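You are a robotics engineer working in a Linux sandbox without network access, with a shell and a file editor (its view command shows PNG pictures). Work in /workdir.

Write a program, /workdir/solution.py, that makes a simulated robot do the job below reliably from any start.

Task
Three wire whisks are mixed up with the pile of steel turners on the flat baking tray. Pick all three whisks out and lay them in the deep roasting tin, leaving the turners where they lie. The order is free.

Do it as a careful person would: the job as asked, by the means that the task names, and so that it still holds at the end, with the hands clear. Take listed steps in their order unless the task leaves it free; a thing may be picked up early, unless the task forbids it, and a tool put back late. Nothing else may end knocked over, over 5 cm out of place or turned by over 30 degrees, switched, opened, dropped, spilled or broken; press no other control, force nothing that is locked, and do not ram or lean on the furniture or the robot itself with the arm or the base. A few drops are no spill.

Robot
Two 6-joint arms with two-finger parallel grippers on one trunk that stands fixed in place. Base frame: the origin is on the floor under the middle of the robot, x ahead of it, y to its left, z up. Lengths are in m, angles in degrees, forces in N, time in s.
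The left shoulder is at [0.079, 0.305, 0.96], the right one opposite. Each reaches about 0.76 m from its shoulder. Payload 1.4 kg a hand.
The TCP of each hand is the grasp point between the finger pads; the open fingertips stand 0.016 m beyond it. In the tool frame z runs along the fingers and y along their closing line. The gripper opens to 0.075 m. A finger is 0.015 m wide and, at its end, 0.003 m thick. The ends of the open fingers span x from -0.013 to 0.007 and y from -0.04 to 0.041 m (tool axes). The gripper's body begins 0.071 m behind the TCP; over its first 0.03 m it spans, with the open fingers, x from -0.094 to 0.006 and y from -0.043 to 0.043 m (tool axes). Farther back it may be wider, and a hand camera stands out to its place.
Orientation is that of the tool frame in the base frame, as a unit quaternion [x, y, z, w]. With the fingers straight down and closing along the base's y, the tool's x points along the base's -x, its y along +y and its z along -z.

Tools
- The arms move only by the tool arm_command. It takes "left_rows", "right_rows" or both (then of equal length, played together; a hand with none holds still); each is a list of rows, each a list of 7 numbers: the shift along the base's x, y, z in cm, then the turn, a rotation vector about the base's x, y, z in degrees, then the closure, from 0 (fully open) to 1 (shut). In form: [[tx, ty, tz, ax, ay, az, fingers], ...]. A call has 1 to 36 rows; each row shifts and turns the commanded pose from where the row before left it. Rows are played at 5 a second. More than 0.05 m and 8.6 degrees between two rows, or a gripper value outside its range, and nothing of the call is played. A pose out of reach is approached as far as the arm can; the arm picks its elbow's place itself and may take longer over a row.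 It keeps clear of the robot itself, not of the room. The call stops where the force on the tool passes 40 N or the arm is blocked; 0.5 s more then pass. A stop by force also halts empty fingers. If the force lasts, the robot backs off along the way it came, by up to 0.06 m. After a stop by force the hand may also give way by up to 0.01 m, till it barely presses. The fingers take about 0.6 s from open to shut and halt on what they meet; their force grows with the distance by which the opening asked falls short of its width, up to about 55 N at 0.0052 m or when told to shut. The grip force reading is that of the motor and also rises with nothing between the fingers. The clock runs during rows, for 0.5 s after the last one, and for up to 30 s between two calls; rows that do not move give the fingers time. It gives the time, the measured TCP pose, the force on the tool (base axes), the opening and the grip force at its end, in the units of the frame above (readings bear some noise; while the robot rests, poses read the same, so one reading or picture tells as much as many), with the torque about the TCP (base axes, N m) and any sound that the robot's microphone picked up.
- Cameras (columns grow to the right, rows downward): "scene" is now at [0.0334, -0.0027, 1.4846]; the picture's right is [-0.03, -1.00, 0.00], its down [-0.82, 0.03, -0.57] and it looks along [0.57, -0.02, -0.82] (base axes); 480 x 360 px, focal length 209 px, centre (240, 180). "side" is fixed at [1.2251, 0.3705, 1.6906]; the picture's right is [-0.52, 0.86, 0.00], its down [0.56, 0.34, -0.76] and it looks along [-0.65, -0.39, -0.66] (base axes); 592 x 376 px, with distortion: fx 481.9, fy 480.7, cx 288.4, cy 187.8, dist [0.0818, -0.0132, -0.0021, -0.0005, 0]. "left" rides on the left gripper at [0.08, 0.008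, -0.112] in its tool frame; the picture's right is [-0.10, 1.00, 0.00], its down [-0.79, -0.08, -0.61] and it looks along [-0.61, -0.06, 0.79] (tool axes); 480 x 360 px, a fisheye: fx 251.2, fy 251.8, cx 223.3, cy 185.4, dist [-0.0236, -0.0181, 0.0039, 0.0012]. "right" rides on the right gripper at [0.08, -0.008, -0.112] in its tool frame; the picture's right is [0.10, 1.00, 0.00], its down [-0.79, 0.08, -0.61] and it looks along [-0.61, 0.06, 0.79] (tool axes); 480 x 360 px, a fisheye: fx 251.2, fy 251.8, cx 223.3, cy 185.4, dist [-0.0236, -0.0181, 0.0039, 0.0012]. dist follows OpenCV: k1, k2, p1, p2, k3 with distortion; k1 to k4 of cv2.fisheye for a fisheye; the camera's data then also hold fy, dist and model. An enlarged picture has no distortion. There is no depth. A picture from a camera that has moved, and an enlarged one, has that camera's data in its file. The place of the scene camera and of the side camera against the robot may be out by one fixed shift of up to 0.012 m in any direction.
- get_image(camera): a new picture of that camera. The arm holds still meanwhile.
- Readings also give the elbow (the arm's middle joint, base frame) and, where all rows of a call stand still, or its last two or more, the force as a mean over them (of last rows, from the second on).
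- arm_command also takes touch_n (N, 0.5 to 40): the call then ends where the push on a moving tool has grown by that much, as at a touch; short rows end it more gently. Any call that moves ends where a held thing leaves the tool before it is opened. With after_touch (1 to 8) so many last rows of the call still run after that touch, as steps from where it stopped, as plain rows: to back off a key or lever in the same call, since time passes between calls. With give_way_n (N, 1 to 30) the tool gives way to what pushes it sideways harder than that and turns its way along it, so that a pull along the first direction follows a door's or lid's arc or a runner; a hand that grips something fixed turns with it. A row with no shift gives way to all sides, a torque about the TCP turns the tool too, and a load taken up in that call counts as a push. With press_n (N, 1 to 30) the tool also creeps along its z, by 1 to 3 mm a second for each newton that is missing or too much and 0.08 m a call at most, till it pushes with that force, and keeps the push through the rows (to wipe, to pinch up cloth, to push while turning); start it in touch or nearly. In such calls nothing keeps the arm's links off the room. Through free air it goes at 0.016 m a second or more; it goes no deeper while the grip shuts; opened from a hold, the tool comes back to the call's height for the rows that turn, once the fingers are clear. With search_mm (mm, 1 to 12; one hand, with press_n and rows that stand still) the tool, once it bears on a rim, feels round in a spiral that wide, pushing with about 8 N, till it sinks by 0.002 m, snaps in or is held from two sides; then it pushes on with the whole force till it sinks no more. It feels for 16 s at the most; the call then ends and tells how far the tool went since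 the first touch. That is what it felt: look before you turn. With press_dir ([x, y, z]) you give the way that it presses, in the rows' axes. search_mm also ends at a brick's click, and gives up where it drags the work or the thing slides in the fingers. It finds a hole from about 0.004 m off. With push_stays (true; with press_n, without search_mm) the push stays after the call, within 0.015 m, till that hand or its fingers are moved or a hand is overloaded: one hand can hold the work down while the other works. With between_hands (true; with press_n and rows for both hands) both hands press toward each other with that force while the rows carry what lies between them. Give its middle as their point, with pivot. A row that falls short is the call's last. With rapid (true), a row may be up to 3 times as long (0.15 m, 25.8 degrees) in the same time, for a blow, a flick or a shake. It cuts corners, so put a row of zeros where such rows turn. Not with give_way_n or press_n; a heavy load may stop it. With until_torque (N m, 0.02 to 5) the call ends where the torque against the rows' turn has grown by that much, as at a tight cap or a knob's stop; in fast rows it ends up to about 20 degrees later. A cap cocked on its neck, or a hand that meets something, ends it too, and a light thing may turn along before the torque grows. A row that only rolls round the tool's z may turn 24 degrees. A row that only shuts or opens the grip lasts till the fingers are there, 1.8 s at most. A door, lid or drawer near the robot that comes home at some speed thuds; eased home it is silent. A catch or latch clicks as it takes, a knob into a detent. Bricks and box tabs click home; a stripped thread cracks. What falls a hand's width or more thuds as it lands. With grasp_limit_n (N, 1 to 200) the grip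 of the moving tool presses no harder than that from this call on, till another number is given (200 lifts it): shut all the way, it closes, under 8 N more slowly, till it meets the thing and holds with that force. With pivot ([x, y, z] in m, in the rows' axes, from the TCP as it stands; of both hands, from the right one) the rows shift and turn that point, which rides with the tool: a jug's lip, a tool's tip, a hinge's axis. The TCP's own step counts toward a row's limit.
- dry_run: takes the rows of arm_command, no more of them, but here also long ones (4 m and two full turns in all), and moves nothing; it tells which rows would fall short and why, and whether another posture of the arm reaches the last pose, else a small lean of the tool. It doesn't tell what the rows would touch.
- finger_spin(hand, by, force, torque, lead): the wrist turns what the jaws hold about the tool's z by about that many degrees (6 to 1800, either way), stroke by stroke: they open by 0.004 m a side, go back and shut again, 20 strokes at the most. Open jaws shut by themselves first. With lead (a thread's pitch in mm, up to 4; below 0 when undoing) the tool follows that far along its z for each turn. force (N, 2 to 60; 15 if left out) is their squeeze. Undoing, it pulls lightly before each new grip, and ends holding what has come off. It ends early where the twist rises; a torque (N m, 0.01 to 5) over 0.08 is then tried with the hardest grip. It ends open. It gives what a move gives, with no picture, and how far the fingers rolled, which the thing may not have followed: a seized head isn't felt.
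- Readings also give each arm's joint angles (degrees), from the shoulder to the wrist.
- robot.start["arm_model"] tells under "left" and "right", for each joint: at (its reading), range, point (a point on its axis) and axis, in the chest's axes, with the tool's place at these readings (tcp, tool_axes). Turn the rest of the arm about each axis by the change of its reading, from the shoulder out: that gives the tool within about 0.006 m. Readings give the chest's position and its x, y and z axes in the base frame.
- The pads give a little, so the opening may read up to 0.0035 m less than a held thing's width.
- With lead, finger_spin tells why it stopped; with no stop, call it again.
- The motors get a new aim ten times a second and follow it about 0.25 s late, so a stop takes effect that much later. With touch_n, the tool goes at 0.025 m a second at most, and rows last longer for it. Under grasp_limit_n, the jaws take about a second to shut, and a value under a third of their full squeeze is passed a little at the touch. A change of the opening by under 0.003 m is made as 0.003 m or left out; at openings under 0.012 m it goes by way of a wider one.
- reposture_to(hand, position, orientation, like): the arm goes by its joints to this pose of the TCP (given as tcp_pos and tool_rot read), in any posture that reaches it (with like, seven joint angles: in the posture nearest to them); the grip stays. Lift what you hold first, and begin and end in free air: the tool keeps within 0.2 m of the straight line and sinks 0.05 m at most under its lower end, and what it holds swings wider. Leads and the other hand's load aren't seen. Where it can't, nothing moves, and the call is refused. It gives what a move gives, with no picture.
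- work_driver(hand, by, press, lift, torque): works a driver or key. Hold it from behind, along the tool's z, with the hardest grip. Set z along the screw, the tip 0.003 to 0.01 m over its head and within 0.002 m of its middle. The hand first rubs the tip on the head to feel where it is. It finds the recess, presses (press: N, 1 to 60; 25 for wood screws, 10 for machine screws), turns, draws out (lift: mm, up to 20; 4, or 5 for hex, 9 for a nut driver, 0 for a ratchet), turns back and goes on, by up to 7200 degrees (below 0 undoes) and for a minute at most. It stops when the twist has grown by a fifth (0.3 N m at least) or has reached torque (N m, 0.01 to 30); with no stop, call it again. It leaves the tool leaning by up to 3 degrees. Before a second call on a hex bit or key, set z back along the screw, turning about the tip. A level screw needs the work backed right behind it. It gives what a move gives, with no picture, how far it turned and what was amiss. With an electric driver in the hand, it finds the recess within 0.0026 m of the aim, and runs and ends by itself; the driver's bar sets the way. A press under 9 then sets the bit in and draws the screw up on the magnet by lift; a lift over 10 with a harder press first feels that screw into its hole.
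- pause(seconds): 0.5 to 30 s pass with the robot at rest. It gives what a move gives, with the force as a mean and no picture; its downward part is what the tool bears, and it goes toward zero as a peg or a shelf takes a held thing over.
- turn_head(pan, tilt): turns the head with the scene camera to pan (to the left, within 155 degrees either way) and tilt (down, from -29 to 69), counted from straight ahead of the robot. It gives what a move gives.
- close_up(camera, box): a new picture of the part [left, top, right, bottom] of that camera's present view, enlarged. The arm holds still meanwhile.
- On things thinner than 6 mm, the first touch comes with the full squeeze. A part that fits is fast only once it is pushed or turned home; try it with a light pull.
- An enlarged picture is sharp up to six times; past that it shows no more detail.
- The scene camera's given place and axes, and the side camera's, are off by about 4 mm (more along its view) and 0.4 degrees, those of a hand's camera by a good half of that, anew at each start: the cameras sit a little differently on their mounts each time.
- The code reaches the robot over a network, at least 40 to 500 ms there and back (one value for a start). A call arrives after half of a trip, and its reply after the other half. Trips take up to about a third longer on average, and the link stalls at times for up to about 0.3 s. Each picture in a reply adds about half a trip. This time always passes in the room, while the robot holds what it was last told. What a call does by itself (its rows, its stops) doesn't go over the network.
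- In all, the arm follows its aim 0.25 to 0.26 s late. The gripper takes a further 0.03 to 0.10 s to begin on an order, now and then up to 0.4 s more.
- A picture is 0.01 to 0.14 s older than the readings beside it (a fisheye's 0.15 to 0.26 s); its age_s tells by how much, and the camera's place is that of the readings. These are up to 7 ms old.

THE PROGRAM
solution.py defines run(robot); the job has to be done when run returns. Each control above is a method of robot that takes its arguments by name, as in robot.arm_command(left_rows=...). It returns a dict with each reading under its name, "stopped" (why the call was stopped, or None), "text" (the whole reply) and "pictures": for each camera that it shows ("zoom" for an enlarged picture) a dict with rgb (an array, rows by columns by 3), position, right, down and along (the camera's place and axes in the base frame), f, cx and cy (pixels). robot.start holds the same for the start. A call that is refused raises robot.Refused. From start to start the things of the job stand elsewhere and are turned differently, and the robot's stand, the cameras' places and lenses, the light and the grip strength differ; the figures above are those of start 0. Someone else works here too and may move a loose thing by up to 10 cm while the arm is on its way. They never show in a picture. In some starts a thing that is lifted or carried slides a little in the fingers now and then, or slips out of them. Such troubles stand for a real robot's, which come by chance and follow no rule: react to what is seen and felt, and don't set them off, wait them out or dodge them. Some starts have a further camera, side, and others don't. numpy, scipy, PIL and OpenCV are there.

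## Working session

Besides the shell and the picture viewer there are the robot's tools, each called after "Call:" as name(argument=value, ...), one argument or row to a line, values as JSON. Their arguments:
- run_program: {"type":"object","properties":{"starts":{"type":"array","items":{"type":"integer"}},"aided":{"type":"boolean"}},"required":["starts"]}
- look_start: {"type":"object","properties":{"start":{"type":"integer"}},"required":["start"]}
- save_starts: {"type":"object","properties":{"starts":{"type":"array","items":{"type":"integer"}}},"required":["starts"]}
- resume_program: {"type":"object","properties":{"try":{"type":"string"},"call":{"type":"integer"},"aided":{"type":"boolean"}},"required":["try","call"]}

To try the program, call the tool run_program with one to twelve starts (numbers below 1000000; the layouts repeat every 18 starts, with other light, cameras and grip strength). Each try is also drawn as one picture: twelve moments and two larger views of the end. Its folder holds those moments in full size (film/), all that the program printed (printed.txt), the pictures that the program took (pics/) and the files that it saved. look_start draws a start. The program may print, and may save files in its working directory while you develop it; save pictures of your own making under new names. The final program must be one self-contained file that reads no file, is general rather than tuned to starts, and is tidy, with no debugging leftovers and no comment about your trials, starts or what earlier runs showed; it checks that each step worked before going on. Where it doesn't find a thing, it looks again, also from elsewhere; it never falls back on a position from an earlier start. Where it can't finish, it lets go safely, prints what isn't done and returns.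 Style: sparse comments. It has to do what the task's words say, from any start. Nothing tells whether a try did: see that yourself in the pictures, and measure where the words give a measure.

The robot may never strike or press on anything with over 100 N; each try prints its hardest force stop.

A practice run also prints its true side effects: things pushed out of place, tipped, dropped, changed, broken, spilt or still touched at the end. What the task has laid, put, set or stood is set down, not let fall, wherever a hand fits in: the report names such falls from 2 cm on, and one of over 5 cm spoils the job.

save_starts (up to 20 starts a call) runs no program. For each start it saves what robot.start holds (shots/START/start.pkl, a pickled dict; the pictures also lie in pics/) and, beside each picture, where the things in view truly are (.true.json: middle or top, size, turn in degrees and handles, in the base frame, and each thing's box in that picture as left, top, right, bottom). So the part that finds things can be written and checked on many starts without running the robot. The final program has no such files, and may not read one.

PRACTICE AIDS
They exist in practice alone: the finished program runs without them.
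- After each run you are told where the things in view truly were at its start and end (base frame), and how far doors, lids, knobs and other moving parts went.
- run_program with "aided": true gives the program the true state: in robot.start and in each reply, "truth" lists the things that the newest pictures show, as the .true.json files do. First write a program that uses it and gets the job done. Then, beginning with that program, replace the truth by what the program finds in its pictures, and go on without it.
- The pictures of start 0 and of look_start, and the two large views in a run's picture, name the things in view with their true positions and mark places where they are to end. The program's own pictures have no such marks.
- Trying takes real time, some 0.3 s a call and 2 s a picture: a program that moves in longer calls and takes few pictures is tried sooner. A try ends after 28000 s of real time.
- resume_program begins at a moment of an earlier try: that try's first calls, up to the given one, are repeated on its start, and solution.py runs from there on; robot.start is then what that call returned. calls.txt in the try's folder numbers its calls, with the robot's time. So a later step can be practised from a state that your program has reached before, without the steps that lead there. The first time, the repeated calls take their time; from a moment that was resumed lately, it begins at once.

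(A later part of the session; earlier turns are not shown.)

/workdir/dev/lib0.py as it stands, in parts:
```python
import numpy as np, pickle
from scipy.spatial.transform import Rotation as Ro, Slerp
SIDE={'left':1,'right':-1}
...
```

```bash
cd /workdir && mkdir -p src && cat > src/a_geom.py <<'E'
"""Move three whisks from the baking tray into the roasting tin, passing them from hand to hand where needed."""
from collections import namedtuple

import cv2
import numpy as np
from scipy import ndimage
from scipy.spatial.transform import Rotation

X, Y, Z = np.eye(3)
SIDE = {"left": 1, "right": -1}
OTHER = {"left": "right", "right": "left"}

# Arm: joints are azimuth, shoulder, elbow, wrist pitch, wrist yaw, roll.
SHOULDER_OUT, UPPER_ARM, FOREARM, ELBOW_BEND, WRIST = 0.02, 0.264, 0.2522, np.radians(13.76), 0.074
TCP_FROM_WRIST = np.array([0.044, 0.0, 0.1663])
JOINT_LOW = np.radians([-120, -80, 24, -88, -88, -118])
JOINT_HIGH = np.radians([120, 110, 170, 88, 88, 118])
FULL_OPENING = 0.075

TABLE = 0.86
FLOOR = TABLE + 0.004
TIN_SIZE, TRAY_SIZE = (0.44, 0.32, 0.05), (0.40, 0.30, 0.02)

# Whisk: radius against the distance from the butt of its handle.
WHISKS = 3
NECK, LENGTH = 0.118, 0.292
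PROFILE = np.array([[0, 0.009], [0.006, 0.0115], [0.04, 0.012], [0.08, 0.0103], [NECK, 0.008],
                    [0.135, 0.008], [0.24, 0.031], [0.277, 0.022], [LENGTH, 0.002]])
REST_TILT = np.radians(5)

Pose = namedtuple("Pose", "p R")
Whisk = namedtuple("Whisk", "butt axis")
Pan = namedtuple("Pan", "x y yaw size")


class Setback(Exception):
    """A step did not work out; the scene has to be looked at anew."""


# ---------------------------------------------------------------- geometry

def norm(v):
    return np.linalg.norm(v, axis=-1)


def unit(v):
    return v / norm(v)[..., None]


def dot(a, b):
    return (a * b).sum(-1)


def apply(R, v):
    return (R @ np.asarray(v)[..., None])[..., 0]


def over(value, limit):
    return np.maximum(value - limit, 0)


def grid(*axes):
    return [a.ravel() for a in np.meshgrid(*axes, indexing="ij")]


def turn(i, angle):
    angle = np.asarray(angle, float)
    j, k = (i + 1) % 3, (i + 2) % 3
    R = np.zeros(angle.shape + (3, 3))
    R[..., i, i] = 1
    R[..., j, j] = R[..., k, k] = np.cos(angle)
    R[..., k, j], R[..., j, k] = np.sin(angle), -np.sin(angle)
    return R


def rotvec(R):
    return Rotation.from_matrix(R).as_rotvec()


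def from_rotvec(v):
    return Rotation.from_rotvec(v).as_matrix()


def heading(yaw, tilt=0.0):
    yaw, tilt = np.broadcast_arrays(yaw, tilt)
    return np.stack([np.cos(yaw) * np.cos(tilt), np.sin(yaw) * np.cos(tilt), np.sin(tilt)], -1)


def frame(axis, up):
    side = unit(np.cross(up, axis))
    return np.stack([axis, side, np.cross(axis, side)], -1)


def pick_out(group, index):
    return type(group)(*(part[index] for part in group))


def forward(hand, q):
    azimuth, shoulder, elbow, pitch, yaw, roll = np.moveaxis(q, -1, 0)
    links = ((UPPER_ARM, shoulder), (FOREARM, shoulder + elbow - ELBOW_BEND), (WRIST, shoulder + elbow + pitch))
    out = SHOULDER_OUT + sum(length * np.sin(angle) for length, angle in links)
    up = sum(length * np.cos(angle) for length, angle in links)
    wrist = np.stack([0.06 + out * np.cos(azimuth), 0.3 * SIDE[hand] + out * np.sin(azimuth), 0.96 + up], -1)
    R = turn(2, azimuth) @ turn(1, shoulder + elbow + pitch) @ turn(0, yaw) @ turn(2, roll)
    return Pose(wrist + R @ TCP_FROM_WRIST, R)


def inverse(hand, pose):
    wrist = pose.p - pose.R @ TCP_FROM_WRIST - [0.06, 0.3 * SIDE[hand], 0.96]
    azimuth = np.arctan2(wrist[..., 1], wrist[..., 0])
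    R = turn(2, -azimuth) @ pose.R
    pitch = np.arctan2(R[..., 0, 2], R[..., 2, 2]) % (2 * np.pi)
    out = norm(wrist[..., :2]) - WRIST * np.sin(pitch) - SHOULDER_OUT
    up = wrist[..., 2] - WRIST * np.cos(pitch)
    bend = np.arccos(np.clip((out**2 + up**2 - UPPER_ARM**2 - FOREARM**2) / (2 * UPPER_ARM * FOREARM), -1, 1))
    shoulder = np.arctan2(out, up) - np.arctan2(FOREARM * np.sin(bend), UPPER_ARM + FOREARM * np.cos(bend))
    elbow = bend + ELBOW_BEND
    return np.stack([azimuth, shoulder, elbow, pitch - shoulder - elbow,
                     -np.arcsin(np.clip(R[..., 1, 2], -1, 1)), np.arctan2(R[..., 1, 0], R[..., 1, 1])], -1)


def radius(s):
    return np.interp(s, *PROFILE.T)


def along(whisk, s):
    return whisk.butt + whisk.axis * np.asarray(s)[..., None]


def spine(whisk, s):
    return whisk.butt[..., None, :] + whisk.axis[..., None, :] * s[:, None]


def in_base(pose, held):
    return Whisk(pose.p + apply(pose.R, held.butt), apply(pose.R, held.axis))


def in_tool(pose, whisk):
    return Whisk((whisk.butt - pose.p) @ pose.R, whisk.axis @ pose.R)


def hold(s, lean, facing, depth):
    """A whisk in the tool frame, gripped at s; with facing -1 the hand camera looks from the butt to the head."""
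    s, lean, facing, depth = np.broadcast_arrays(s, lean, facing, depth)
    axis = np.stack([facing * np.cos(lean), 0 * lean, np.sin(lean)], -1)
    return Whisk(depth[..., None] * Z - 0.003 * X - axis * s[..., None], axis)


def grip_place(held):
    return dot(-0.003 * X - held.butt, held.axis)


def tool_pose(whisk, held, roll):
    R = frame(whisk.axis, Z) @ turn(0, roll) @ np.swapaxes(frame(held.axis, -Z), -1, -2)
    return Pose(whisk.butt - apply(R, held.butt), R)


def backed(pose, distance):
    return Pose(pose.p - distance * pose.R[..., 2], pose.R)


def hand_points(pose, opening):
    """Points on the outside of a hand; the first four are its fingertips."""
    sections = ((0.016, -0.013, 0.003, 2), (0.0, -0.022, 0.007, 3), (-0.02, -0.035, 0.011, 3),
                (-0.045, -0.056, 0.016, 4), (-0.071, -0.094, 0.022, 5))
    points = [(x, side * (opening / 2 + thick), z) for z, back, thick, n in sections
              for x in np.linspace(back, 0.007, n) for side in (-1, 1)]
    points += [(x, side * y, z) for side in (-1, 1) for x, y, z in
               ((-0.094, 0.055, -0.095), (-0.044, 0.055, -0.095), (0.006, 0.055, -0.095), (0.085, 0.022, -0.104),
                (0.104, 0.022, -0.125), (0.04, 0.008, -0.128), (-0.044, 0.04, -0.15), (-0.044, 0.05, -0.21))]
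    return pose.p[..., None, :] + np.array(points) @ np.swapaxes(pose.R, -1, -2)


def in_pan(pan, points):
    return (points - [pan.x, pan.y, 0]) @ turn(2, pan.yaw)


def from_pan(pan, points):
    return points @ turn(2, pan.yaw).T + [pan.x, pan.y, 0]


def outside(pan, points):
    """Level distance to a pan's wall, negative inside it."""
    beyond = np.abs(in_pan(pan, points)[..., :2]) - np.array(pan.size[:2]) / 2
    return norm(np.maximum(beyond, 0)) + np.minimum(beyond.max(-1), 0)


def gap_to_wall(pan, points):
    return np.hypot(outside(pan, points), over(points[..., 2], TABLE + pan.size[2]))


def gap_to_whisk(whisk, points):
    s = np.clip((points - whisk.butt) @ whisk.axis, 0, LENGTH)
    return norm(points - along(whisk, s)) - radius(s)


def apart(a, b):
    ends = np.array([0, NECK, LENGTH])
    return norm(spine(a, ends) - spine(b, ends))[..., :2].max(-1)


E
cat > src/c_plan.py <<'E'
# ---------------------------------------------------------------- planning

PICK_OPENING, RELEASE_OPENING, PASS_OPENING, HELD_OPENING = 0.05, 0.042, 0.06, 0.02
APPROACH = 0.10
IMPOSSIBLE = 1000.0
HANDOVER_COST = 4.0
SPINE = np.array([0.005, 0.04, 0.08, 0.12, 0.16, 0.2, 0.24, 0.27])

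Pick = namedtuple("Pick", "cost hand whisk held pose")
Place = namedtuple("Place", "cost whisk pose above")
Handover = namedtuple("Handover", "cost giver_pose taken roll")


class Scene:
    def __init__(self, tin, tray, whisks):
        self.tin, self.tray, self.whisks = tin, tray, whisks

    def without(self, whisk):
        return Scene(self.tin, self.tray, [w for w in self.whisks if w is not whisk])

    def gap(self, points):
        gaps = [gap_to_wall(pan, points) for pan in (self.tin, self.tray) if pan]
        return np.min(gaps + [gap_to_whisk(w, points) for w in self.whisks], 0)

    def whisk_gap(self, whisk):
        return (self.gap(spine(whisk, SPINE)) - radius(SPINE)).min(-1)


def strain(hand, *poses):
    """Cost of coming near the ends of the joints."""
    slack = np.min([joint_slack(inverse(hand, pose)) for pose in poses], 0)
    return np.where(slack > 2, (over(14, slack) / 6)**2, IMPOSSIBLE)


def joint_slack(q):
    return np.degrees(np.minimum(q - JOINT_LOW, JOINT_HIGH - q).min(-1))


def crowding(gap, wanted):
    return (2 * over(wanted, gap) / wanted)**3


def plan_pick(scene, whisk, hand, facings=(-1, 1)):
    s, lean, facing, roll = grid([0.1, 0.085, 0.06, 0.035], np.radians(np.arange(-30, 41, 10)), facings,
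                                 np.radians(np.arange(-50, 51, 5)))
    tips = hand_points(tool_pose(whisk, hold(s, lean, facing, 0.0), roll), PICK_OPENING)[:, :4, 2].min(1)
    depth = np.clip(FLOOR + 0.006 - tips, 0.0, 0.006)
    held = hold(s, lean, facing, depth)
    pose = tool_pose(whisk, held, roll)
    others = scene.without(whisk)
    points = np.concatenate([hand_points(backed(pose, d), PICK_OPENING) for d in (0, 0.015, 0.04)], 1)
    cost = (strain(hand, pose, backed(pose, APPROACH)) + (roll / 0.45)**2 + (lean / 0.35)**2 + (0.1 - s) / 0.02
            + 2.5 * (facing > 0) + crowding(others.gap(points).min(1), 0.012)
            + (over(FLOOR, points[..., 2].min(1)) / 0.004)**2)
    k = cost.argmin()
    return Pick(cost[k], hand, whisk, pick_out(held, k), pick_out(pose, k))


def resting(middle, yaw):
    axis = heading(yaw, REST_TILT)
    butt = middle - axis * LENGTH / 2
    butt[..., 2] = FLOOR + radius(0.006)
    return Whisk(butt, axis)


def plan_setting_down(scene, hand, held, spots, spot_cost):
    """The best of some resting places for a held whisk, with the tool's pose there and above it."""
    spot_cost = spot_cost + crowding(scene.whisk_gap(spots), 0.035)
    spot, roll, slant = grid(np.argsort(spot_cost)[:150], np.radians(np.arange(-50, 51, 5)), [0.0, 1.0])
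    whisk = pick_out(spots, spot)
    pose = tool_pose(whisk, held, roll)
    tips = hand_points(pose, HELD_OPENING)[:, :4, 2].min(1)
    pose = Pose(pose.p + over(FLOOR, tips)[:, None] * Z, pose.R)
    rise = Z - slant[:, None] * pose.R[..., 2] * [1, 1, 0]
    above = Pose(pose.p + rise * 0.11, pose.R)
    cost = (spot_cost[spot] + strain(hand, pose, above, backed(pose, 0.06)) + (roll / 0.4)**2 + 0.5 * slant
            + (over(FLOOR, tips) / 0.008)**2)
    best = np.argsort(cost)[:400]
    points = np.concatenate([hand_points(backed(pick_out(pose, best), d), RELEASE_OPENING) for d in (0, 0.02)], 1)
    sinking = Whisk(whisk.butt[best] + 0.025 * rise[best], whisk.axis[best])
    cost = cost[best] + crowding(scene.gap(points).min(1), 0.028) + crowding(scene.whisk_gap(sinking), 0.025)
    k = best[cost.argmin()]
    return Place(cost.min(), pick_out(whisk, k), pick_out(pose, k), pick_out(above, k))


def plan_place(scene, hand, held):
    """Whisks go lengthwise into three lanes of the tin, so that each leaves room for the next."""
    shift, lane, way, skew = grid([-0.035, -0.018, 0, 0.018, 0.035], np.arange(-0.105, 0.11, 0.015),
                                  [0, np.pi], np.radians([-12, -6, 0, 6, 12]))
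    middle = from_pan(scene.tin, np.stack([shift, lane, 0 * lane], -1))
    spots = resting(middle, scene.tin.yaw + way + skew)
    to_come = WHISKS - 1 - sum(outside(scene.tin, along(w, LENGTH / 2)) < 0 for w in scene.whisks)
    off_lane = np.minimum(np.abs(lane), np.abs(np.abs(lane) - 0.09))
    cost = (1 if to_come > 0 else 0.1) * ((off_lane / 0.01)**2 + (skew / 0.05)**2)
    return plan_setting_down(scene, hand, held, spots, cost)


def finger_cloud(pose, opening):
    z, share, side = grid(np.arange(0.016, -0.072, -0.008), np.linspace(0, 1, 6), [-1, 1])
    back = np.interp(-z, [-0.016, 0.02, 0.045, 0.071], [-0.013, -0.035, -0.056, -0.094])
    local = np.stack([0.007 + share * (back - 0.007), side * (opening / 2 + 0.002 + 0.1 * (0.016 - z)), z], -1)
    return np.concatenate([pose.p + local @ pose.R.T, hand_points(pose, opening)[34:]])


def gap_between_hands(held, taken, roll_apart):
    whisk = Whisk(np.zeros(3), X)
    giver, taker = tool_pose(whisk, held, 0.0), tool_pose(whisk, taken, roll_apart)
    return min(cdist(finger_cloud(giver, a), finger_cloud(taker, b)).min()
               for a, b in ((HELD_OPENING, PASS_OPENING), (HELD_OPENING, HELD_OPENING), (RELEASE_OPENING, HELD_OPENING)))


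def plan_handover(scene, giver, held):
    """Where the two hands meet, and how the taker grips so that it can lay the whisk in the tin."""
    taker = OTHER[giver]
    x, y, z, yaw = grid([0.4, 0.45, 0.5], np.arange(-0.1, 0.11, 0.05), [0.99], np.radians(np.arange(-180, 180, 15)))
    axis = heading(yaw)
    whisk = Whisk((np.stack([x, y, z], -1) - 0.07 * axis)[:, None], axis[:, None])
    rolls = np.radians(np.arange(-80, 81, 10))
    hand_side = np.sign(np.cos(yaw[:, None]) * np.sin(rolls))

    def side_cost(hand, grip):
        pose = tool_pose(whisk, grip, rolls)
        pose = Pose(pose.p, np.broadcast_to(pose.R, pose.p.shape + (3,)))
        low = hand_points(pose, PASS_OPENING)[..., 2].min(-1)
        wrist = (pose.p - pose.R @ TCP_FROM_WRIST)[..., 1] - y[:, None]
        return pose, (strain(hand, pose, backed(pose, 0.08)) + (over(0.965, low) / 0.01)**2
                      + (over(0.1, SIDE[hand] * wrist) / 0.02)**2)

    giver_pose, giver_cost = side_cost(giver, held)
    giver_cost = giver_cost + ((y / 0.1)**2 + ((x - 0.45) / 0.1)**2 + (over(0.42, x + 0.2 * axis[:, 0]) / 0.05)**2)[:, None]
    steps = np.subtract.outer(np.arange(len(rolls)), np.arange(len(rolls)))
    best = Handover(np.inf, None, None, None)
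    free_s = [0.03, 0.045] if grip_place(held) > 0.07 else [0.105, 0.09]
    for s, lean, facing in zip(*grid(free_s, np.radians([0, 20]), [-1, 1])):
        taken = hold(s, lean, facing, 0.002)
        pair_cost = np.full(steps.shape, IMPOSSIBLE)
        for step in (-14, -12, -10, 10, 12, 14):
            pair_cost[steps == step] = crowding(gap_between_hands(held, taken, np.radians(-10 * step)), 0.028)
        cost = giver_cost[:, :, None] + side_cost(taker, taken)[1][:, None, :] + pair_cost
        k, i, j = np.unravel_index(cost.argmin(), cost.shape)
        total = cost.min() + plan_place(scene, taker, taken).cost + 1.5 * (facing > 0) + 0.5 * (s == 0.03)
        if total < best.cost:
            best = Handover(total, pick_out(giver_pose, (k, i)), taken, rolls[j])
    return best


def plan_route(scene, hand, start, goal, held=None, obstacles=None):
    """A path through joint space, bowed so that the hand and its load stay clear of things, low and over the table."""
    t = np.linspace(0, 1, 13)[:, None]
    first, last = inverse(hand, start), inverse(hand, goal)
    bows = np.zeros((135, 6))
    bows[:, 1:5] = np.radians(np.stack(grid([0, -8, -18], [0, -8, 8, -18, 18], [0, -12, 12], [0, -12, 12]), -1))
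    q = first + (last - first) * t + np.sin(np.pi * t) * bows[:, None]
    pose = forward(hand, q)
    points = hand_points(pose, FULL_OPENING if held is None else HELD_OPENING)
    gap = np.minimum(scene.gap(points), points[..., 2] - FLOOR - 0.01).min(-1)
    cost = 0.5 * norm(bows) + IMPOSSIBLE * (joint_slack(q[:, 1:-1]).min(1) < min(3, *joint_slack(q[0, [0, -1]])))
    if held is not None:
        whisk = in_base(pose, held)
        low = (spine(whisk, SPINE)[..., 2] - radius(SPINE)).min(-1) - FLOOR - 0.01
        gap = np.minimum(gap, np.minimum(scene.whisk_gap(whisk), low))
        middle = along(whisk, NECK)
        cost += (over(middle[..., 2], 1.0) / 0.05 + over(0.39, middle[..., 0]) / 0.03 + (whisk.axis[..., 2] / 0.4)**2).mean(1)
        points = np.concatenate([points, spine(whisk, SPINE)], -2)
    if obstacles is not None:
        gap = np.minimum(gap, cKDTree(obstacles).query(points)[0].min(-1) - 0.015)
    cost += crowding(gap, 0.04).mean(1) * 4
    fine = np.linspace(0, 1, 200)[:, None]
    return forward(hand, first + (last - first) * fine + np.sin(np.pi * fine) * bows[cost.argmin()])


E
sed -i 's/^from scipy.spatial.transform import Rotation/from scipy.spatial import cKDTree\nfrom scipy.spatial.distance import cdist\nfrom scipy.spatial.transform import Rotation/' src/a_geom.py
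cat > dev/common.py <<'E'
import json,os,pickle,time,sys
def load(*parts):
    import glob
    g=globals()
    src=''.join(open(f).read() for f in sorted(glob.glob('/workdir/src/*.py')) if os.path.basename(f)[0] in parts)
    open('/tmp/_built.py','w').write(src)
    exec(compile(src,'/tmp/_built.py','exec'),g)
def true_whisk(t):
    tilt=np.radians(t['tilt']); a=heading(np.radians(t['yaw']),tilt); c=np.array(t['centre'])
    return Whisk(c-a*LENGTH/2,a)
def true_scene(T):
    tin=[t for t in T if t['name']=='sheet']; tray=[t for t in T if t['name']=='baking tray']
    return Scene(Pan(*tin[0]['top'][:2],np.radians(tin[0]['yaw']),TIN_SIZE) if tin else None,Pan(*tray[0]['centre'][:2],np.radians(tray[0]['yaw']),TRAY_SIZE) if tray else None,[true_whisk(t) for t in T if t['name']=='whisk'])
E
cat > dev/tplan.py <<'E'
exec(open('/workdir/dev/common.py').read()); load('a','c')
def desc(h,pose): return str(np.degrees(inverse(h,pose)).round(0).astype(int))
def dh(held): return 's%.3f lean%d f%d'%(grip_place(held),round(np.degrees(np.arcsin(held.axis[2]))),np.sign(held.axis[0]))
for s in sorted(int(s) for s in os.listdir('shots')):
    sc=true_scene(json.load(open(f'shots/{s}/pics/000_scene.true.json'))['things'])
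    print('==',s)
    for w in sorted(sc.whisks,key=lambda w:w.butt[0]):
        t0=time.time()
        P=[plan_pick(sc,w,h) for h in SIDE]; p=min(P,key=lambda p:p.cost)
        sc=sc.without(w)
        pl=plan_place(sc,p.hand,p.held); ho=plan_handover(sc,p.hand,p.held)
        txt='pick %s %.1f/%.1f %s z%s'%(p.hand[0],P[0].cost,P[1].cost,dh(p.held),p.pose.R[:,2].round(2)[:2])
        txt+=' | direct %.1f | ho %.1f'%(pl.cost,ho.cost)
        if ho.cost+HANDOVER_COST<pl.cost:
            W=in_base(ho.giver_pose,p.held); pl=plan_place(sc,OTHER[p.hand],ho.taken)
            txt+=' at %s yaw %d roll %d %s pl %.1f'%(along(W,.07)[:2].round(2),np.degrees(np.arctan2(W.axis[1],W.axis[0])),np.degrees(ho.roll),dh(ho.taken),pl.cost)
        txt+=' lane %s z%s %.1fs'%(in_pan(sc.tin,along(pl.whisk,LENGTH/2))[:2].round(3),pl.pose.R[:,2].round(2)[:2],time.time()-t0)
        sc.whisks.append(pl.whisk); print(txt)
E
python3 dev/tplan.py
```

```text
== 0
pick l 0.0/1000.0 s0.100 lean0 f-1 z[ 0.09 -0.05] | direct 6.3 | ho 1.8 at [0.45 0.  ] yaw 14 roll 29 s0.044 lean20 f-1 pl 0.0 lane [ 0.   -0.09] z[0.36 0.22] 1.3s
pick l 0.2/1000.0 s0.100 lean0 f-1 z[ 0.17 -0.05] | direct 1000.0 | ho 1.8 at [0.45 0.  ] yaw 14 roll 29 s0.044 lean20 f-1 pl 0.0 lane [0.035 0.   ] z[0.36 0.22] 1.2s
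pick l 0.6/1000.0 s0.100 lean0 f-1 z[ 0.26 -0.1 ] | direct 1000.0 | ho 1.7 at [0.45 0.  ] yaw 14 roll 29 s0.044 lean20 f-1 pl 0.2 lane [0.035 0.09 ] z[0.4  0.15] 1.2s
== 1
pick l 0.2/4.4 s0.100 lean0 f-1 z[ 0.18 -0.04] | direct 1000.0 | ho 1.8 at [0.45 0.  ] yaw 14 roll 29 s0.044 lean20 f-1 pl 0.0 lane [-0.018  0.   ] z[ 0.3 -0.3] 1.2s
pick l 0.6/6.5 s0.100 lean10 f-1 z[ 0.25 -0.22] | direct 1000.0 | ho 2.0 at [ 0.45 -0.  ] yaw 14 roll 29 s0.044 lean20 f-1 pl 0.0 lane [ 0.018 -0.09 ] z[ 0.3 -0.3] 1.2s
pick l 1.2/1000.0 s0.099 lean10 f-1 z[ 0.43 -0.26] | direct 1000.0 | ho 1.7 at [ 0.45 -0.  ] yaw 14 roll 29 s0.044 lean20 f-1 pl 0.2 lane [-0.035  0.09 ] z[ 0.36 -0.24] 1.3s
== 2
pick l 0.0/1000.0 s0.100 lean0 f-1 z[ 0.09 -0.05] | direct 3.5 | ho 2.1 lane [-0.035 -0.09 ] z[ 0.49 -0.11] 1.2s
pick l 0.2/1000.0 s0.100 lean0 f-1 z[ 0.17 -0.05] | direct 19.1 | ho 2.9 at [0.45 0.  ] yaw 14 roll 29 s0.044 lean20 f-1 pl 1.1 lane [ 0.035 -0.   ] z[0.35 0.39] 1.3s
pick l 0.3/1000.0 s0.100 lean0 f-1 z[ 0.27 -0.1 ] | direct 1000.0 | ho 4.0 at [0.45 0.  ] yaw 14 roll 29 s0.044 lean20 f-1 pl 2.5 lane [-0.035  0.075] z[0.43 0.39] 1.3s
== 3
pick l 0.2/4.4 s0.100 lean0 f-1 z[ 0.18 -0.04] | direct 8.9 | ho 1.8 at [0.45 0.  ] yaw 14 roll 29 s0.044 lean20 f-1 pl 0.0 lane [-0.035  0.09 ] z[0.41 0.09] 1.3s
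pick l 0.6/6.5 s0.100 lean10 f-1 z[ 0.25 -0.22] | direct 4.0 | ho 2.0 lane [ 0.035 -0.09 ] z[ 0.34 -0.43] 1.1s
pick l 1.2/9.7 s0.099 lean10 f-1 z[ 0.43 -0.26] | direct 14.9 | ho 1.6 at [ 0.45 -0.  ] yaw 14 roll 29 s0.044 lean20 f-1 pl 0.0 lane [0. 0.] z[0.41 0.09] 1.2s
== 4
pick l 0.0/7.4 s0.100 lean0 f-1 z[ 0.09 -0.04] | direct 1000.0 | ho 1.8 at [0.45 0.  ] yaw 14 roll 29 s0.044 lean20 f-1 pl 0.0 lane [-0.035 -0.09 ] z[ 0.42 -0.05] 1.1s
pick l 0.2/1000.0 s0.100 lean0 f-1 z[ 0.17 -0.05] | direct 1000.0 | ho 2.3 at [0.45 0.  ] yaw 14 roll 29 s0.044 lean20 f-1 pl 0.5 lane [-0.018  0.   ] z[ 0.42 -0.05] 1.1s
pick l 0.5/1000.0 s0.100 lean0 f-1 z[ 0.26 -0.1 ] | direct 1000.0 | ho 2.3 at [0.45 0.  ] yaw 14 roll 29 s0.044 lean20 f-1 pl 0.9 lane [-0.035  0.09 ] z[0.44 0.11] 1.2s
== 5
pick l 0.0/1000.0 s0.100 lean0 f-1 z[ 0.09 -0.05] | direct 10.8 | ho 1.8 at [0.45 0.  ] yaw 14 roll 29 s0.044 lean20 f-1 pl 0.0 lane [-0.018  0.   ] z[ 0.41 -0.1 ] 1.2s
pick l 0.2/1000.0 s0.100 lean0 f-1 z[ 0.17 -0.05] | direct 1000.0 | ho 1.8 at [0.45 0.  ] yaw 14 roll 29 s0.044 lean20 f-1 pl 0.0 lane [0.018 0.09 ] z[ 0.41 -0.1 ] 1.2s
pick l 0.6/1000.0 s0.100 lean0 f-1 z[ 0.35 -0.1 ] | direct 7.4 | ho 1.5 at [0.45 0.  ] yaw 14 roll 29 s0.044 lean20 f-1 pl 0.1 lane [ 0.018 -0.09 ] z[ 0.43 -0.02] 1.3s
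== 7
pick l 1.7/1000.0 s0.100 lean-20 f-1 z[-0.03  0.29] | direct 1000.0 | ho 3.6 at [0.45 0.  ] yaw 29 roll 29 s0.029 lean20 f-1 pl 1.1 lane [-0.035 -0.09 ] z[0.37 0.25] 1.1s
pick l 1.4/1000.0 s0.100 lean-20 f-1 z[0.08 0.29] | direct 1000.0 | ho 5.1 at [0.45 0.  ] yaw 29 roll 29 s0.029 lean20 f-1 pl 2.5 lane [-0.035  0.   ] z[0.31 0.48] 1.2s
pick l 0.9/1000.0 s0.101 lean-10 f-1 z[0.33 0.08] | direct 1000.0 | ho 7.7 at [ 0.45 -0.  ] yaw 14 roll 29 s0.029 lean20 f-1 pl 5.8 lane [-0.035  0.09 ] z[0.24 0.74] 1.3s
== 8
pick l 0.0/1000.0 s0.100 lean0 f-1 z[ 0.09 -0.05] | direct 1000.0 | ho 1.8 at [0.45 0.  ] yaw 14 roll 29 s0.044 lean20 f-1 pl 0.1 lane [ 0.035 -0.09 ] z[ 0.23 -0.35] 1.2s
pick l 0.2/1000.0 s0.100 lean0 f-1 z[ 0.17 -0.05] | direct 1000.0 | ho 2.1 at [0.45 0.  ] yaw 14 roll 29 s0.044 lean20 f-1 pl 0.4 lane [-0.018 -0.   ] z[ 0.37 -0.26] 1.3s
pick l 0.5/1000.0 s0.100 lean0 f-1 z[ 0.26 -0.1 ] | direct 1000.0 | ho 2.6 at [0.45 0.  ] yaw 14 roll 29 s0.044 lean20 f-1 pl 1.1 lane [0.035 0.09 ] z[ 0.5  -0.18] 1.2s
== 9
pick l 0.2/1000.0 s0.100 lean0 f-1 z[ 0.18 -0.04] | direct 1000.0 | ho 1.9 at [0.45 0.  ] yaw 14 roll 29 s0.044 lean20 f-1 pl 0.2 lane [-0.035 -0.09 ] z[ 0.4  -0.17] 1.2s
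pick l 0.3/1000.0 s0.100 lean0 f-1 z[ 0.26 -0.05] | direct 1000.0 | ho 3.0 at [0.45 0.  ] yaw 14 roll 29 s0.044 lean20 f-1 pl 1.2 lane [-0.018  0.   ] z[ 0.48 -0.03] 1.2s
pick l 0.9/1000.0 s0.100 lean0 f-1 z[ 0.43 -0.09] | direct 1000.0 | ho 4.1 at [0.45 0.  ] yaw 14 roll 29 s0.044 lean20 f-1 pl 2.7 lane [-0.035  0.09 ] z[0.6  0.16] 1.1s
== 10
pick l 1.0/1000.0 s0.100 lean-10 f-1 z[-0.01  0.12] | direct 0.5 | ho 2.0 lane [0.035 0.09 ] z[0.26 0.05] 1.0s
pick l 0.7/1000.0 s0.100 lean-10 f-1 z[0.17 0.12] | direct 1.5 | ho 2.3 lane [0.035 0.   ] z[ 0.32 -0.14] 1.1s
pick l 0.9/1000.0 s0.101 lean-10 f-1 z[0.33 0.08] | direct 3.2 | ho 3.0 lane [-0.   -0.09] z[ 0.55 -0.18] 1.0s
== 11
pick l 0.1/4.3 s0.100 lean0 f-1 z[ 0.09 -0.05] | direct 1000.0 | ho 2.7 at [0.45 0.  ] yaw 14 roll 29 s0.044 lean20 f-1 pl 0.9 lane [ 0.035 -0.09 ] z[ 0.27 -0.4 ] 1.2s
pick l 0.3/6.5 s0.100 lean0 f-1 z[ 0.26 -0.06] | direct 1000.0 | ho 2.9 at [0.45 0.  ] yaw 14 roll 29 s0.044 lean20 f-1 pl 1.2 lane [0.018 0.   ] z[ 0.35 -0.39] 1.0s
pick l 0.6/6.8 s0.100 lean0 f-1 z[ 0.35 -0.1 ] | direct 1000.0 | ho 3.9 at [0.45 0.  ] yaw 0 roll 40 s0.030 lean0 f-1 pl 2.1 lane [-0.018  0.09 ] z[ 0.43 -0.05] 1.0s
== 12
pick l 0.2/3.7 s0.100 lean0 f-1 z[ 0.18 -0.04] | direct 1000.0 | ho 1.8 at [0.45 0.  ] yaw 14 roll 29 s0.044 lean20 f-1 pl 0.0 lane [-0.018  0.09 ] z[ 0.41 -0.12] 1.3s
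pick l 0.3/4.8 s0.100 lean0 f-1 z[ 0.26 -0.05] | direct 1000.0 | ho 1.8 at [0.45 0.  ] yaw 14 roll 29 s0.044 lean20 f-1 pl 0.0 lane [ 0.035 -0.   ] z[ 0.41 -0.12] 1.1s
pick l 0.6/5.8 s0.099 lean10 f-1 z[ 0.27 -0.27] | direct 1000.0 | ho 1.6 at [ 0.45 -0.  ] yaw 14 roll 29 s0.044 lean20 f-1 pl 0.0 lane [-0.018 -0.09 ] z[ 0.41 -0.12] 1.1s
== 13
pick l 0.1/3.8 s0.100 lean0 f-1 z[ 0.09 -0.05] | direct 13.3 | ho 1.8 at [0.45 0.  ] yaw 14 roll 29 s0.044 lean20 f-1 pl 0.0 lane [0. 0.] z[0.42 0.  ] 1.2s
pick l 0.3/5.3 s0.100 lean0 f-1 z[ 0.26 -0.05] | direct 10.6 | ho 1.8 at [0.45 0.  ] yaw 14 roll 29 s0.044 lean20 f-1 pl 0.0 lane [-0.035  0.09 ] z[0.42 0.  ] 1.1s
pick l 0.6/6.1 s0.099 lean10 f-1 z[ 0.27 -0.27] | direct 3.8 | ho 1.6 lane [ 0.035 -0.09 ] z[ 0.25 -0.49] 0.9s
== 14
pick l 0.0/1000.0 s0.100 lean0 f-1 z[ 0.09 -0.04] | direct 1.6 | ho 1.8 lane [-0.035 -0.09 ] z[ 0.32 -0.15] 0.6s
pick l 0.2/1000.0 s0.100 lean0 f-1 z[ 0.17 -0.05] | direct 4.8 | ho 2.1 lane [-0.035 -0.   ] z[ 0.55 -0.18] 0.6s
pick l 0.6/1000.0 s0.100 lean0 f-1 z[ 0.35 -0.1 ] | direct 1000.0 | ho 2.6 at [0.45 0.  ] yaw 14 roll 29 s0.044 lean20 f-1 pl 1.2 lane [0.035 0.09 ] z[0.4  0.35] 0.9s
== 15
pick l 0.2/6.3 s0.100 lean0 f-1 z[ 0.18 -0.04] | direct 1000.0 | ho 2.1 at [0.45 0.  ] yaw 14 roll 29 s0.044 lean20 f-1 pl 0.4 lane [ 0.018 -0.09 ] z[ 0.27 -0.36] 1.0s
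pick l 0.3/1000.0 s0.100 lean0 f-1 z[ 0.26 -0.05] | direct 1000.0 | ho 2.5 at [0.45 0.  ] yaw 14 roll 29 s0.044 lean20 f-1 pl 0.7 lane [0.035 0.   ] z[ 0.35 -0.34] 1.0s
pick l 0.9/1000.0 s0.099 lean10 f-1 z[ 0.35 -0.27] | direct 1000.0 | ho 3.7 at [ 0.45 -0.  ] yaw 14 roll 29 s0.044 lean20 f-1 pl 2.1 lane [0.018 0.09 ] z[ 0.45 -0.27] 0.9s
== 16
pick l 0.1/4.1 s0.100 lean0 f-1 z[ 0.09 -0.05] | direct 11.3 | ho 1.8 at [0.45 0.  ] yaw 14 roll 29 s0.044 lean20 f-1 pl 0.0 lane [ 0.035 -0.   ] z[0.42 0.01] 1.0s
pick l 0.3/5.5 s0.100 lean0 f-1 z[ 0.26 -0.05] | direct 10.6 | ho 1.8 at [0.45 0.  ] yaw 14 roll 29 s0.044 lean20 f-1 pl 0.0 lane [0.   0.09] z[0.42 0.01] 1.0s
pick l 0.6/6.5 s0.099 lean10 f-1 z[ 0.27 -0.27] | direct 1000.0 | ho 1.6 at [ 0.45 -0.  ] yaw 14 roll 29 s0.044 lean20 f-1 pl 0.0 lane [-0.018 -0.09 ] z[0.42 0.01] 1.0s
== 17
pick l 0.0/5.0 s0.100 lean0 f-1 z[ 0.09 -0.04] | direct 3.4 | ho 1.8 lane [-0.035  0.09 ] z[ 0.09 -0.5 ] 1.0s
pick l 0.3/7.1 s0.100 lean0 f-1 z[ 0.17 -0.05] | direct 13.4 | ho 1.8 at [0.45 0.  ] yaw 14 roll 29 s0.044 lean20 f-1 pl 0.0 lane [ 0.035 -0.   ] z[0.42 0.01] 1.1s
pick l 0.6/8.4 s0.099 lean10 f-1 z[ 0.27 -0.27] | direct 26.3 | ho 1.6 at [ 0.45 -0.  ] yaw 14 roll 29 s0.044 lean20 f-1 pl 0.0 lane [-0.018 -0.09 ] z[0.42 0.01] 1.0s
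```

```bash
cd /workdir && cat > src/d_arms.py <<'E'
# ---------------------------------------------------------------- arms

class Arms:
    def __init__(self, robot):
        self.robot = robot
        self.reading = robot.start
        self.aim = {hand: self.pose(hand) for hand in SIDE}
        self.closure = {hand: 1 - self.opening(hand) / FULL_OPENING for hand in SIDE}

    def pose(self, hand):
        R = Rotation.from_quat(self.reading[hand + "_tool_rot"]).as_matrix()
        return Pose(np.array(self.reading[hand + "_tcp_pos"]), R)

    def opening(self, hand):
        return self.reading[hand + "_grip_width"]

    def points(self, hand):
        return hand_points(self.pose(hand), self.opening(hand))

    def play(self, stops, **options):
        """Take each hand through its list of poses, one a row."""
        count = max(map(len, stops.values()))
        for first in range(0, count, 36):
            rows = {}
            for hand, poses in stops.items():
                rows[hand + "_rows"] = []
                for i in range(first, min(first + 36, count)):
                    last, pose = self.aim[hand], poses[min(i, len(poses) - 1)]
                    row = [*100 * (pose.p - last.p), *np.degrees(rotvec(pose.R @ last.R.T)), self.closure[hand]]
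                    rows[hand + "_rows"].append([float(value) for value in row])
                    self.aim[hand] = pose
            self.reading = self.robot.arm_command(**rows, **options)
            trouble = self.reading["stopped"] or next((key for key in self.reading if "out of reach" in key), None)
            if trouble:
                self.aim.update({hand: self.pose(hand) for hand in stops})
                raise Setback(f"the move stopped: {trouble}")

    def follow(self, paths, pace=1.0, **options):
        stops = {}
        for hand, path in paths.items():
            turns = norm(rotvec(path.R[1:] @ np.swapaxes(path.R[:-1], 1, 2)))
            rows = np.r_[0, np.cumsum(np.maximum(norm(np.diff(path.p, axis=0)) / 0.025, turns / np.radians(5)))]
            t = np.linspace(0, 1, int(rows[-1] / pace) + 2)[1:]
            index = np.searchsorted(rows, rows[-1] * t * t * (3 - 2 * t))
            index[-1] = len(rows) - 1
            stops[hand] = [pick_out(path, i) for i in index]
        self.play(stops, **options)

    def line(self, hand, goal):
        start, t = self.aim[hand], np.linspace(0, 1, 200)[:, None]
        return Pose(start.p + t * (goal.p - start.p), from_rotvec(t * rotvec(goal.R @ start.R.T)) @ start.R)

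    def move(self, hand, goal, pace=0.6, **options):
        self.follow({hand: self.line(hand, goal)}, pace, **options)

    def corrected(self, hand, goal):
        """The aim that brings the hand to goal if it goes on trailing its aim as it does now."""
        now, aim = self.pose(hand), self.aim[hand]
        return Pose(goal.p + np.clip(aim.p - now.p, -0.018, 0.018), aim.R @ now.R.T @ goal.R)

    def settle(self, hand, goal, tolerance=0.003):
        for _ in range(3):
            aim = self.corrected(hand, goal)
            if norm(self.pose(hand).p - goal.p) < tolerance or joint_slack(inverse(hand, aim)) < 1:
                return
            self.move(hand, aim)

    def set_opening(self, hand, opening):
        self.closure[hand] = float(np.clip(1 - opening / FULL_OPENING, 0, 1))
        self.play({hand: [self.aim[hand]] * 3})


def parked(hand):
    return forward(hand, np.radians([80 * SIDE[hand], -5, 85, 70, 0, 0]))


E
cat > dev/e_aided.py <<'E'
def true_whisk(t):
    a=heading(np.radians(t['yaw']),np.radians(t['tilt'])); return Whisk(np.array(t['centre'])-a*LENGTH/2,a)
def dproj(c,p):
    d=np.array(p)-c['position']; z=d@c['along']
    return np.array([c['cx']+c['f']*(d@c['right'])/z, c['cy']+c['f']*(d@c['down'])/z]),z
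class Eyes:
    def __init__(s,robot): s.robot=robot; s.tin=s.tray=None
    def zoom(s,cam,centre,size):
        c=s.robot.start['pictures'][cam]; (u,v),z=dproj(c,centre); H,W=c['rgb'].shape[:2]
        w=c['f']*size/2/z; h=w*H/W; u=np.clip(u,w,W-w); v=np.clip(v,h,H-h)
        return s.robot.close_up(camera=cam,box=[float(u-w),float(v-h),float(u+w),float(v+h)])
    def survey(s,tray=True):
        T=s.robot.get_image(camera='scene')['truth']
        for t in T:
            if t['name']=='sheet': s.tin=Pan(*t['top'][:2],np.radians(t['yaw']),TIN_SIZE)
            if t['name']=='baking tray': s.tray=Pan(*t['centre'][:2],np.radians(t['yaw']),TRAY_SIZE)
        if tray: s.zoom('scene',[s.tray.x,s.tray.y,.88],.52)
        s.zoom('scene',[s.tin.x,s.tin.y,.88],.62)
        return Scene(s.tin,s.tray,[true_whisk(t) for t in T if t['name']=='whisk'])
    def from_hand(s,hand,pose,guess):
        T=s.robot.get_image(camera=hand)['truth']
        W=[in_tool(pose,true_whisk(t)) for t in T if t['name']=='whisk']
        W=[w for w in W if apart(w,guess)<.12]
        return min(W,key=lambda w:apart(w,guess)) if W else None

class Job:
    def __init__(s,robot): s.robot=robot; s.arms=Arms(robot); s.eyes=Eyes(robot); s.scene=None
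    def say(s,*a): print('t%.0f'%s.arms.reading['t'],*a)
    def err(s,hand,goal,tag):
        s.say(tag,hand,'off mm',((s.arms.pose(hand).p-goal.p)*1000).round(1),'lag',((s.arms.pose(hand).p-s.arms.aim[hand].p)*1000).round(1),'deg',np.degrees(rotvec(s.arms.pose(hand).R@goal.R.T)).round(1),'F',s.arms.reading[hand+'_wrist_force'],'w',s.arms.opening(hand),s.arms.reading[hand+'_grip_force'])
    def route(s,hand,goal,held=None,obstacles=None,scene=None):
        s.arms.follow({hand:plan_route(scene or s.scene,hand,s.arms.aim[hand],goal,held,obstacles)},0.8 if held is not None else 1)
    def look(s,hand,guess,tag):
        s.robot.tag=tag; s.robot.guess=guess
        w=s.eyes.from_hand(hand,s.arms.pose(hand),guess)
        s.say(tag,'seen',None if w is None else (((w.butt-guess.butt)*1000).round(0),np.degrees(w.axis-guess.axis).round(1)))
        return w
    def start(s):
        a=s.arms
        a.follow({h:a.line(h,Pose(np.r_[a.aim[h].p[:2],1.0],a.aim[h].R)) for h in SIDE})
        t=np.linspace(0,1,200)[:,None]
        a.follow({h:forward(h,inverse(h,a.aim[h])*(1-t)+t*inverse(h,parked(h))) for h in SIDE})
    def transfer(s,pick):
        a=s.arms; hand=pick.hand; held=pick.held
        a.closure[hand]=1-PICK_OPENING/FULL_OPENING
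        s.route(hand,backed(pick.pose,APPROACH))
        a.move(hand,backed(pick.pose,.05))
        w=s.look(hand,in_tool(a.pose(hand),pick.whisk),'hover')
        if w is None or apart(in_base(a.pose(hand),w),pick.whisk)>.012:
            a.move(hand,backed(pick.pose,APPROACH)); raise Setback('moved')
        s.scene=s.scene.without(pick.whisk)
        a.move(hand,a.corrected(hand,pick.pose),.4); s.err(hand,pick.pose,'down')
        a.settle(hand,pick.pose); s.err(hand,pick.pose,'settled')
        s.look(hand,held,'around')
        a.set_opening(hand,0); s.err(hand,pick.pose,'shut')
        a.move(hand,backed(pick.pose,APPROACH)); s.err(hand,backed(pick.pose,APPROACH),'lifted')
        if a.opening(hand)<.008: raise Setback('empty')
        s.look(hand,held,'held')
        place=plan_place(s.scene,hand,held); ho=plan_handover(s.scene,hand,held)
        if ho.cost+HANDOVER_COST<place.cost:
            taker=OTHER[hand]
            s.route(hand,ho.giver_pose,held); s.err(hand,ho.giver_pose,'offer')
            s.look(hand,held,'offered')
            W=in_base(a.pose(hand),held); goal=tool_pose(W,ho.taken,ho.roll)
            a.closure[taker]=1-PASS_OPENING/FULL_OPENING
            s.route(taker,backed(goal,.08),None,np.concatenate([a.points(hand),spine(W,SPINE)]))
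            a.move(taker,backed(goal,.05))
            w=s.look(taker,in_tool(a.pose(taker),W),'facing')
            if w is None or a.opening(hand)<.008: raise Setback('lost')
            a.move(taker,a.corrected(taker,goal),.4); a.settle(taker,goal); s.err(taker,goal,'take')
            s.look(taker,ho.taken,'taking')
            s.robot.tag='both'; s.eyes.zoom('scene',goal.p,.35)
            a.set_opening(taker,0); s.err(taker,goal,'taken')
            a.set_opening(hand,RELEASE_OPENING); s.err(hand,ho.giver_pose,'given')
            a.move(hand,backed(a.aim[hand],.08))
            s.route(hand,parked(hand),None,np.concatenate([a.points(taker),spine(W,SPINE)]))
            hand,held=taker,ho.taken
            s.look(hand,held,'held2')
            place=plan_place(s.scene,hand,held)
        for k in range(3):
            s.route(hand,place.above,held); s.err(hand,place.above,'above')
            s.look(hand,held,'above')
            s.robot.tag='tin'; sc=s.eyes.survey(False)
            if np.hypot(sc.tin.x-s.scene.tin.x,sc.tin.y-s.scene.tin.y)<.008: break
            s.say('tin moved',sc.tin)
            W=in_base(a.pose(hand),held)
            s.scene=Scene(sc.tin,sc.tray,[w for w in sc.whisks if apart(w,W)>.05]); place=plan_place(s.scene,hand,held)
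        a.move(hand,Pose(place.pose.p+.25*(place.above.p-place.pose.p),place.pose.R)); s.err(hand,place.pose,'near')
        a.move(hand,a.corrected(hand,Pose(place.pose.p-.006*Z,place.pose.R)),.3); s.err(hand,place.pose,'set')
        s.look(hand,held,'set')
        a.set_opening(hand,RELEASE_OPENING); s.err(hand,place.pose,'open')
        s.look(hand,held,'open')
        a.move(hand,backed(place.pose,.06)); a.move(hand,place.above)
        s.scene.whisks.append(place.whisk)
        s.route(hand,parked(hand))
    def run(s):
        s.start()
        for k in range(8):
            s.robot.tag='survey'; s.scene=sc=s.eyes.survey()
            s.say('scene',sc.tin[:3],[(along(w,.146).round(3).tolist(),round(np.degrees(np.arctan2(w.axis[1],w.axis[0]))),round(np.degrees(np.arcsin(w.axis[2])))) for w in sc.whisks])
            todo=[w for w in sc.whisks if outside(sc.tin,spine(w,np.array([0,LENGTH]))).max()>0]
            if not todo: return
            pick=min((plan_pick(sc,w,h) for w in todo for h in SIDE),key=lambda p:p.cost)
            if pick.cost>100: s.say('unreachable'); return
            try: s.transfer(pick)
            except Setback as e:
                s.say('SETBACK',e,s.arms.reading['text'])
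                for h in SIDE:
                    if norm(s.arms.aim[h].p-parked(h).p)>.03:
                        s.arms.set_opening(h,PICK_OPENING)
                        if s.arms.aim[h].p[2]<.96: s.arms.move(h,backed(s.arms.aim[h],.07))
                        s.route(h,parked(h))
def run(robot):
    rec=Recorder(robot)
    try: Job(rec).run()
    finally: rec.save()
E
cat > dev/recorder.py <<'E'
import pickle
class Recorder:
    def __init__(s,robot):
        s._r=robot; s.start=robot.start; s.Refused=robot.Refused; s.log=[]; s.tag=''; s.guess=None; s.n=0; s.state=None; s.moves=[]
    def __getattr__(s,name):
        f=getattr(s._r,name)
        def call(**kw):
            r=f(**kw); s.n+=1
            if 'left_tcp_pos' in r: s.state={k:v for k,v in r.items() if k not in('pictures','truth')}; s.moves.append((s.n,name,kw,s.state,r.get('truth')))
            for cam,pic in r.get('pictures',{}).items():
                s.log.append(dict(n=s.n,tag=s.tag,cam=kw.get('camera',cam),zoom=cam=='zoom',pic={k:v for k,v in pic.items() if k!='rgb'},file='%03d_%s.png'%(s.n,cam),truth=r.get('truth'),state=s.state,guess=None if s.guess is None else tuple(s.guess)))
            return r
        return call
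    def save(s): pickle.dump(dict(pics=s.log,moves=s.moves),open('log.pkl','wb'))
E
cat src/a_geom.py src/c_plan.py src/d_arms.py dev/recorder.py dev/e_aided.py > solution.py
```

```text
(no output)
```

Call:
run_program(
  starts=[1],
  aided=true,
)

```text
start 1: the program crashed; ended at 8 s after 3 calls; force stops 0; side effects: none; picture: runs/004_start1/film.png
truly, at the start (base frame, m): whisk middle [0.641, 0.101, 0.895], turned -87.0 degrees; sheet top [0.542, -0.331, 0.864], turned -45.0 degrees; whisk middle [0.549, 0.093, 0.9], turned -90.0 degrees; whisk middle [0.444, 0.102, 0.896], turned -86.0 degrees; roasting tin middle [0.542, -0.331, 0.885], turned -45.0 degrees; turner middle [0.555, 0.192, 0.87], turned 0.0 degrees; turner middle [0.555, 0.102, 0.87], turned -180.0 degrees; baking tray middle [0.565, 0.103, 0.87], turned 0.0 degrees; turner middle [0.555, 0.012, 0.87], turned 0.0 degrees
truly, at the end (base frame, m): whisk middle [0.641, 0.101, 0.895], turned -87.0 degrees; sheet top [0.542, -0.331, 0.864], turned -45.0 degrees; whisk middle [0.547, 0.083, 0.9], turned -90.0 degrees; whisk middle [0.444, 0.102, 0.896], turned -86.0 degrees
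Traceback (most recent call last):
  File "solution.py", line 579, in run
    try: Job(rec).run()
         ~~~~~~~~~~~~^^
  File "solution.py", line 563, in run
    s.robot.tag='survey'; s.scene=sc=s.eyes.survey()
                                     ~~~~~~~~~~~~~^^
  File "solution.py", line 481, in survey
    if tray: s.zoom('scene',[s.tray.x,s.tray.y,.88],.52)
                             ^^^^^^^^
AttributeError: 'NoneType' object has no attribute 'x'
```

```bash
cd /workdir && python3 - <<'E'
s=open('dev/e_aided.py').read()
s=s.replace("        for t in T:\n            if t['name']=='sheet'","        for t in (s.robot.start['truth'] if s.tin is None else [])+T:\n            if t['name']=='sheet'")
open('dev/e_aided.py','w').write(s)
E
cat src/a_geom.py src/c_plan.py src/d_arms.py dev/recorder.py dev/e_aided.py > solution.py
```

```text
(no output)
```

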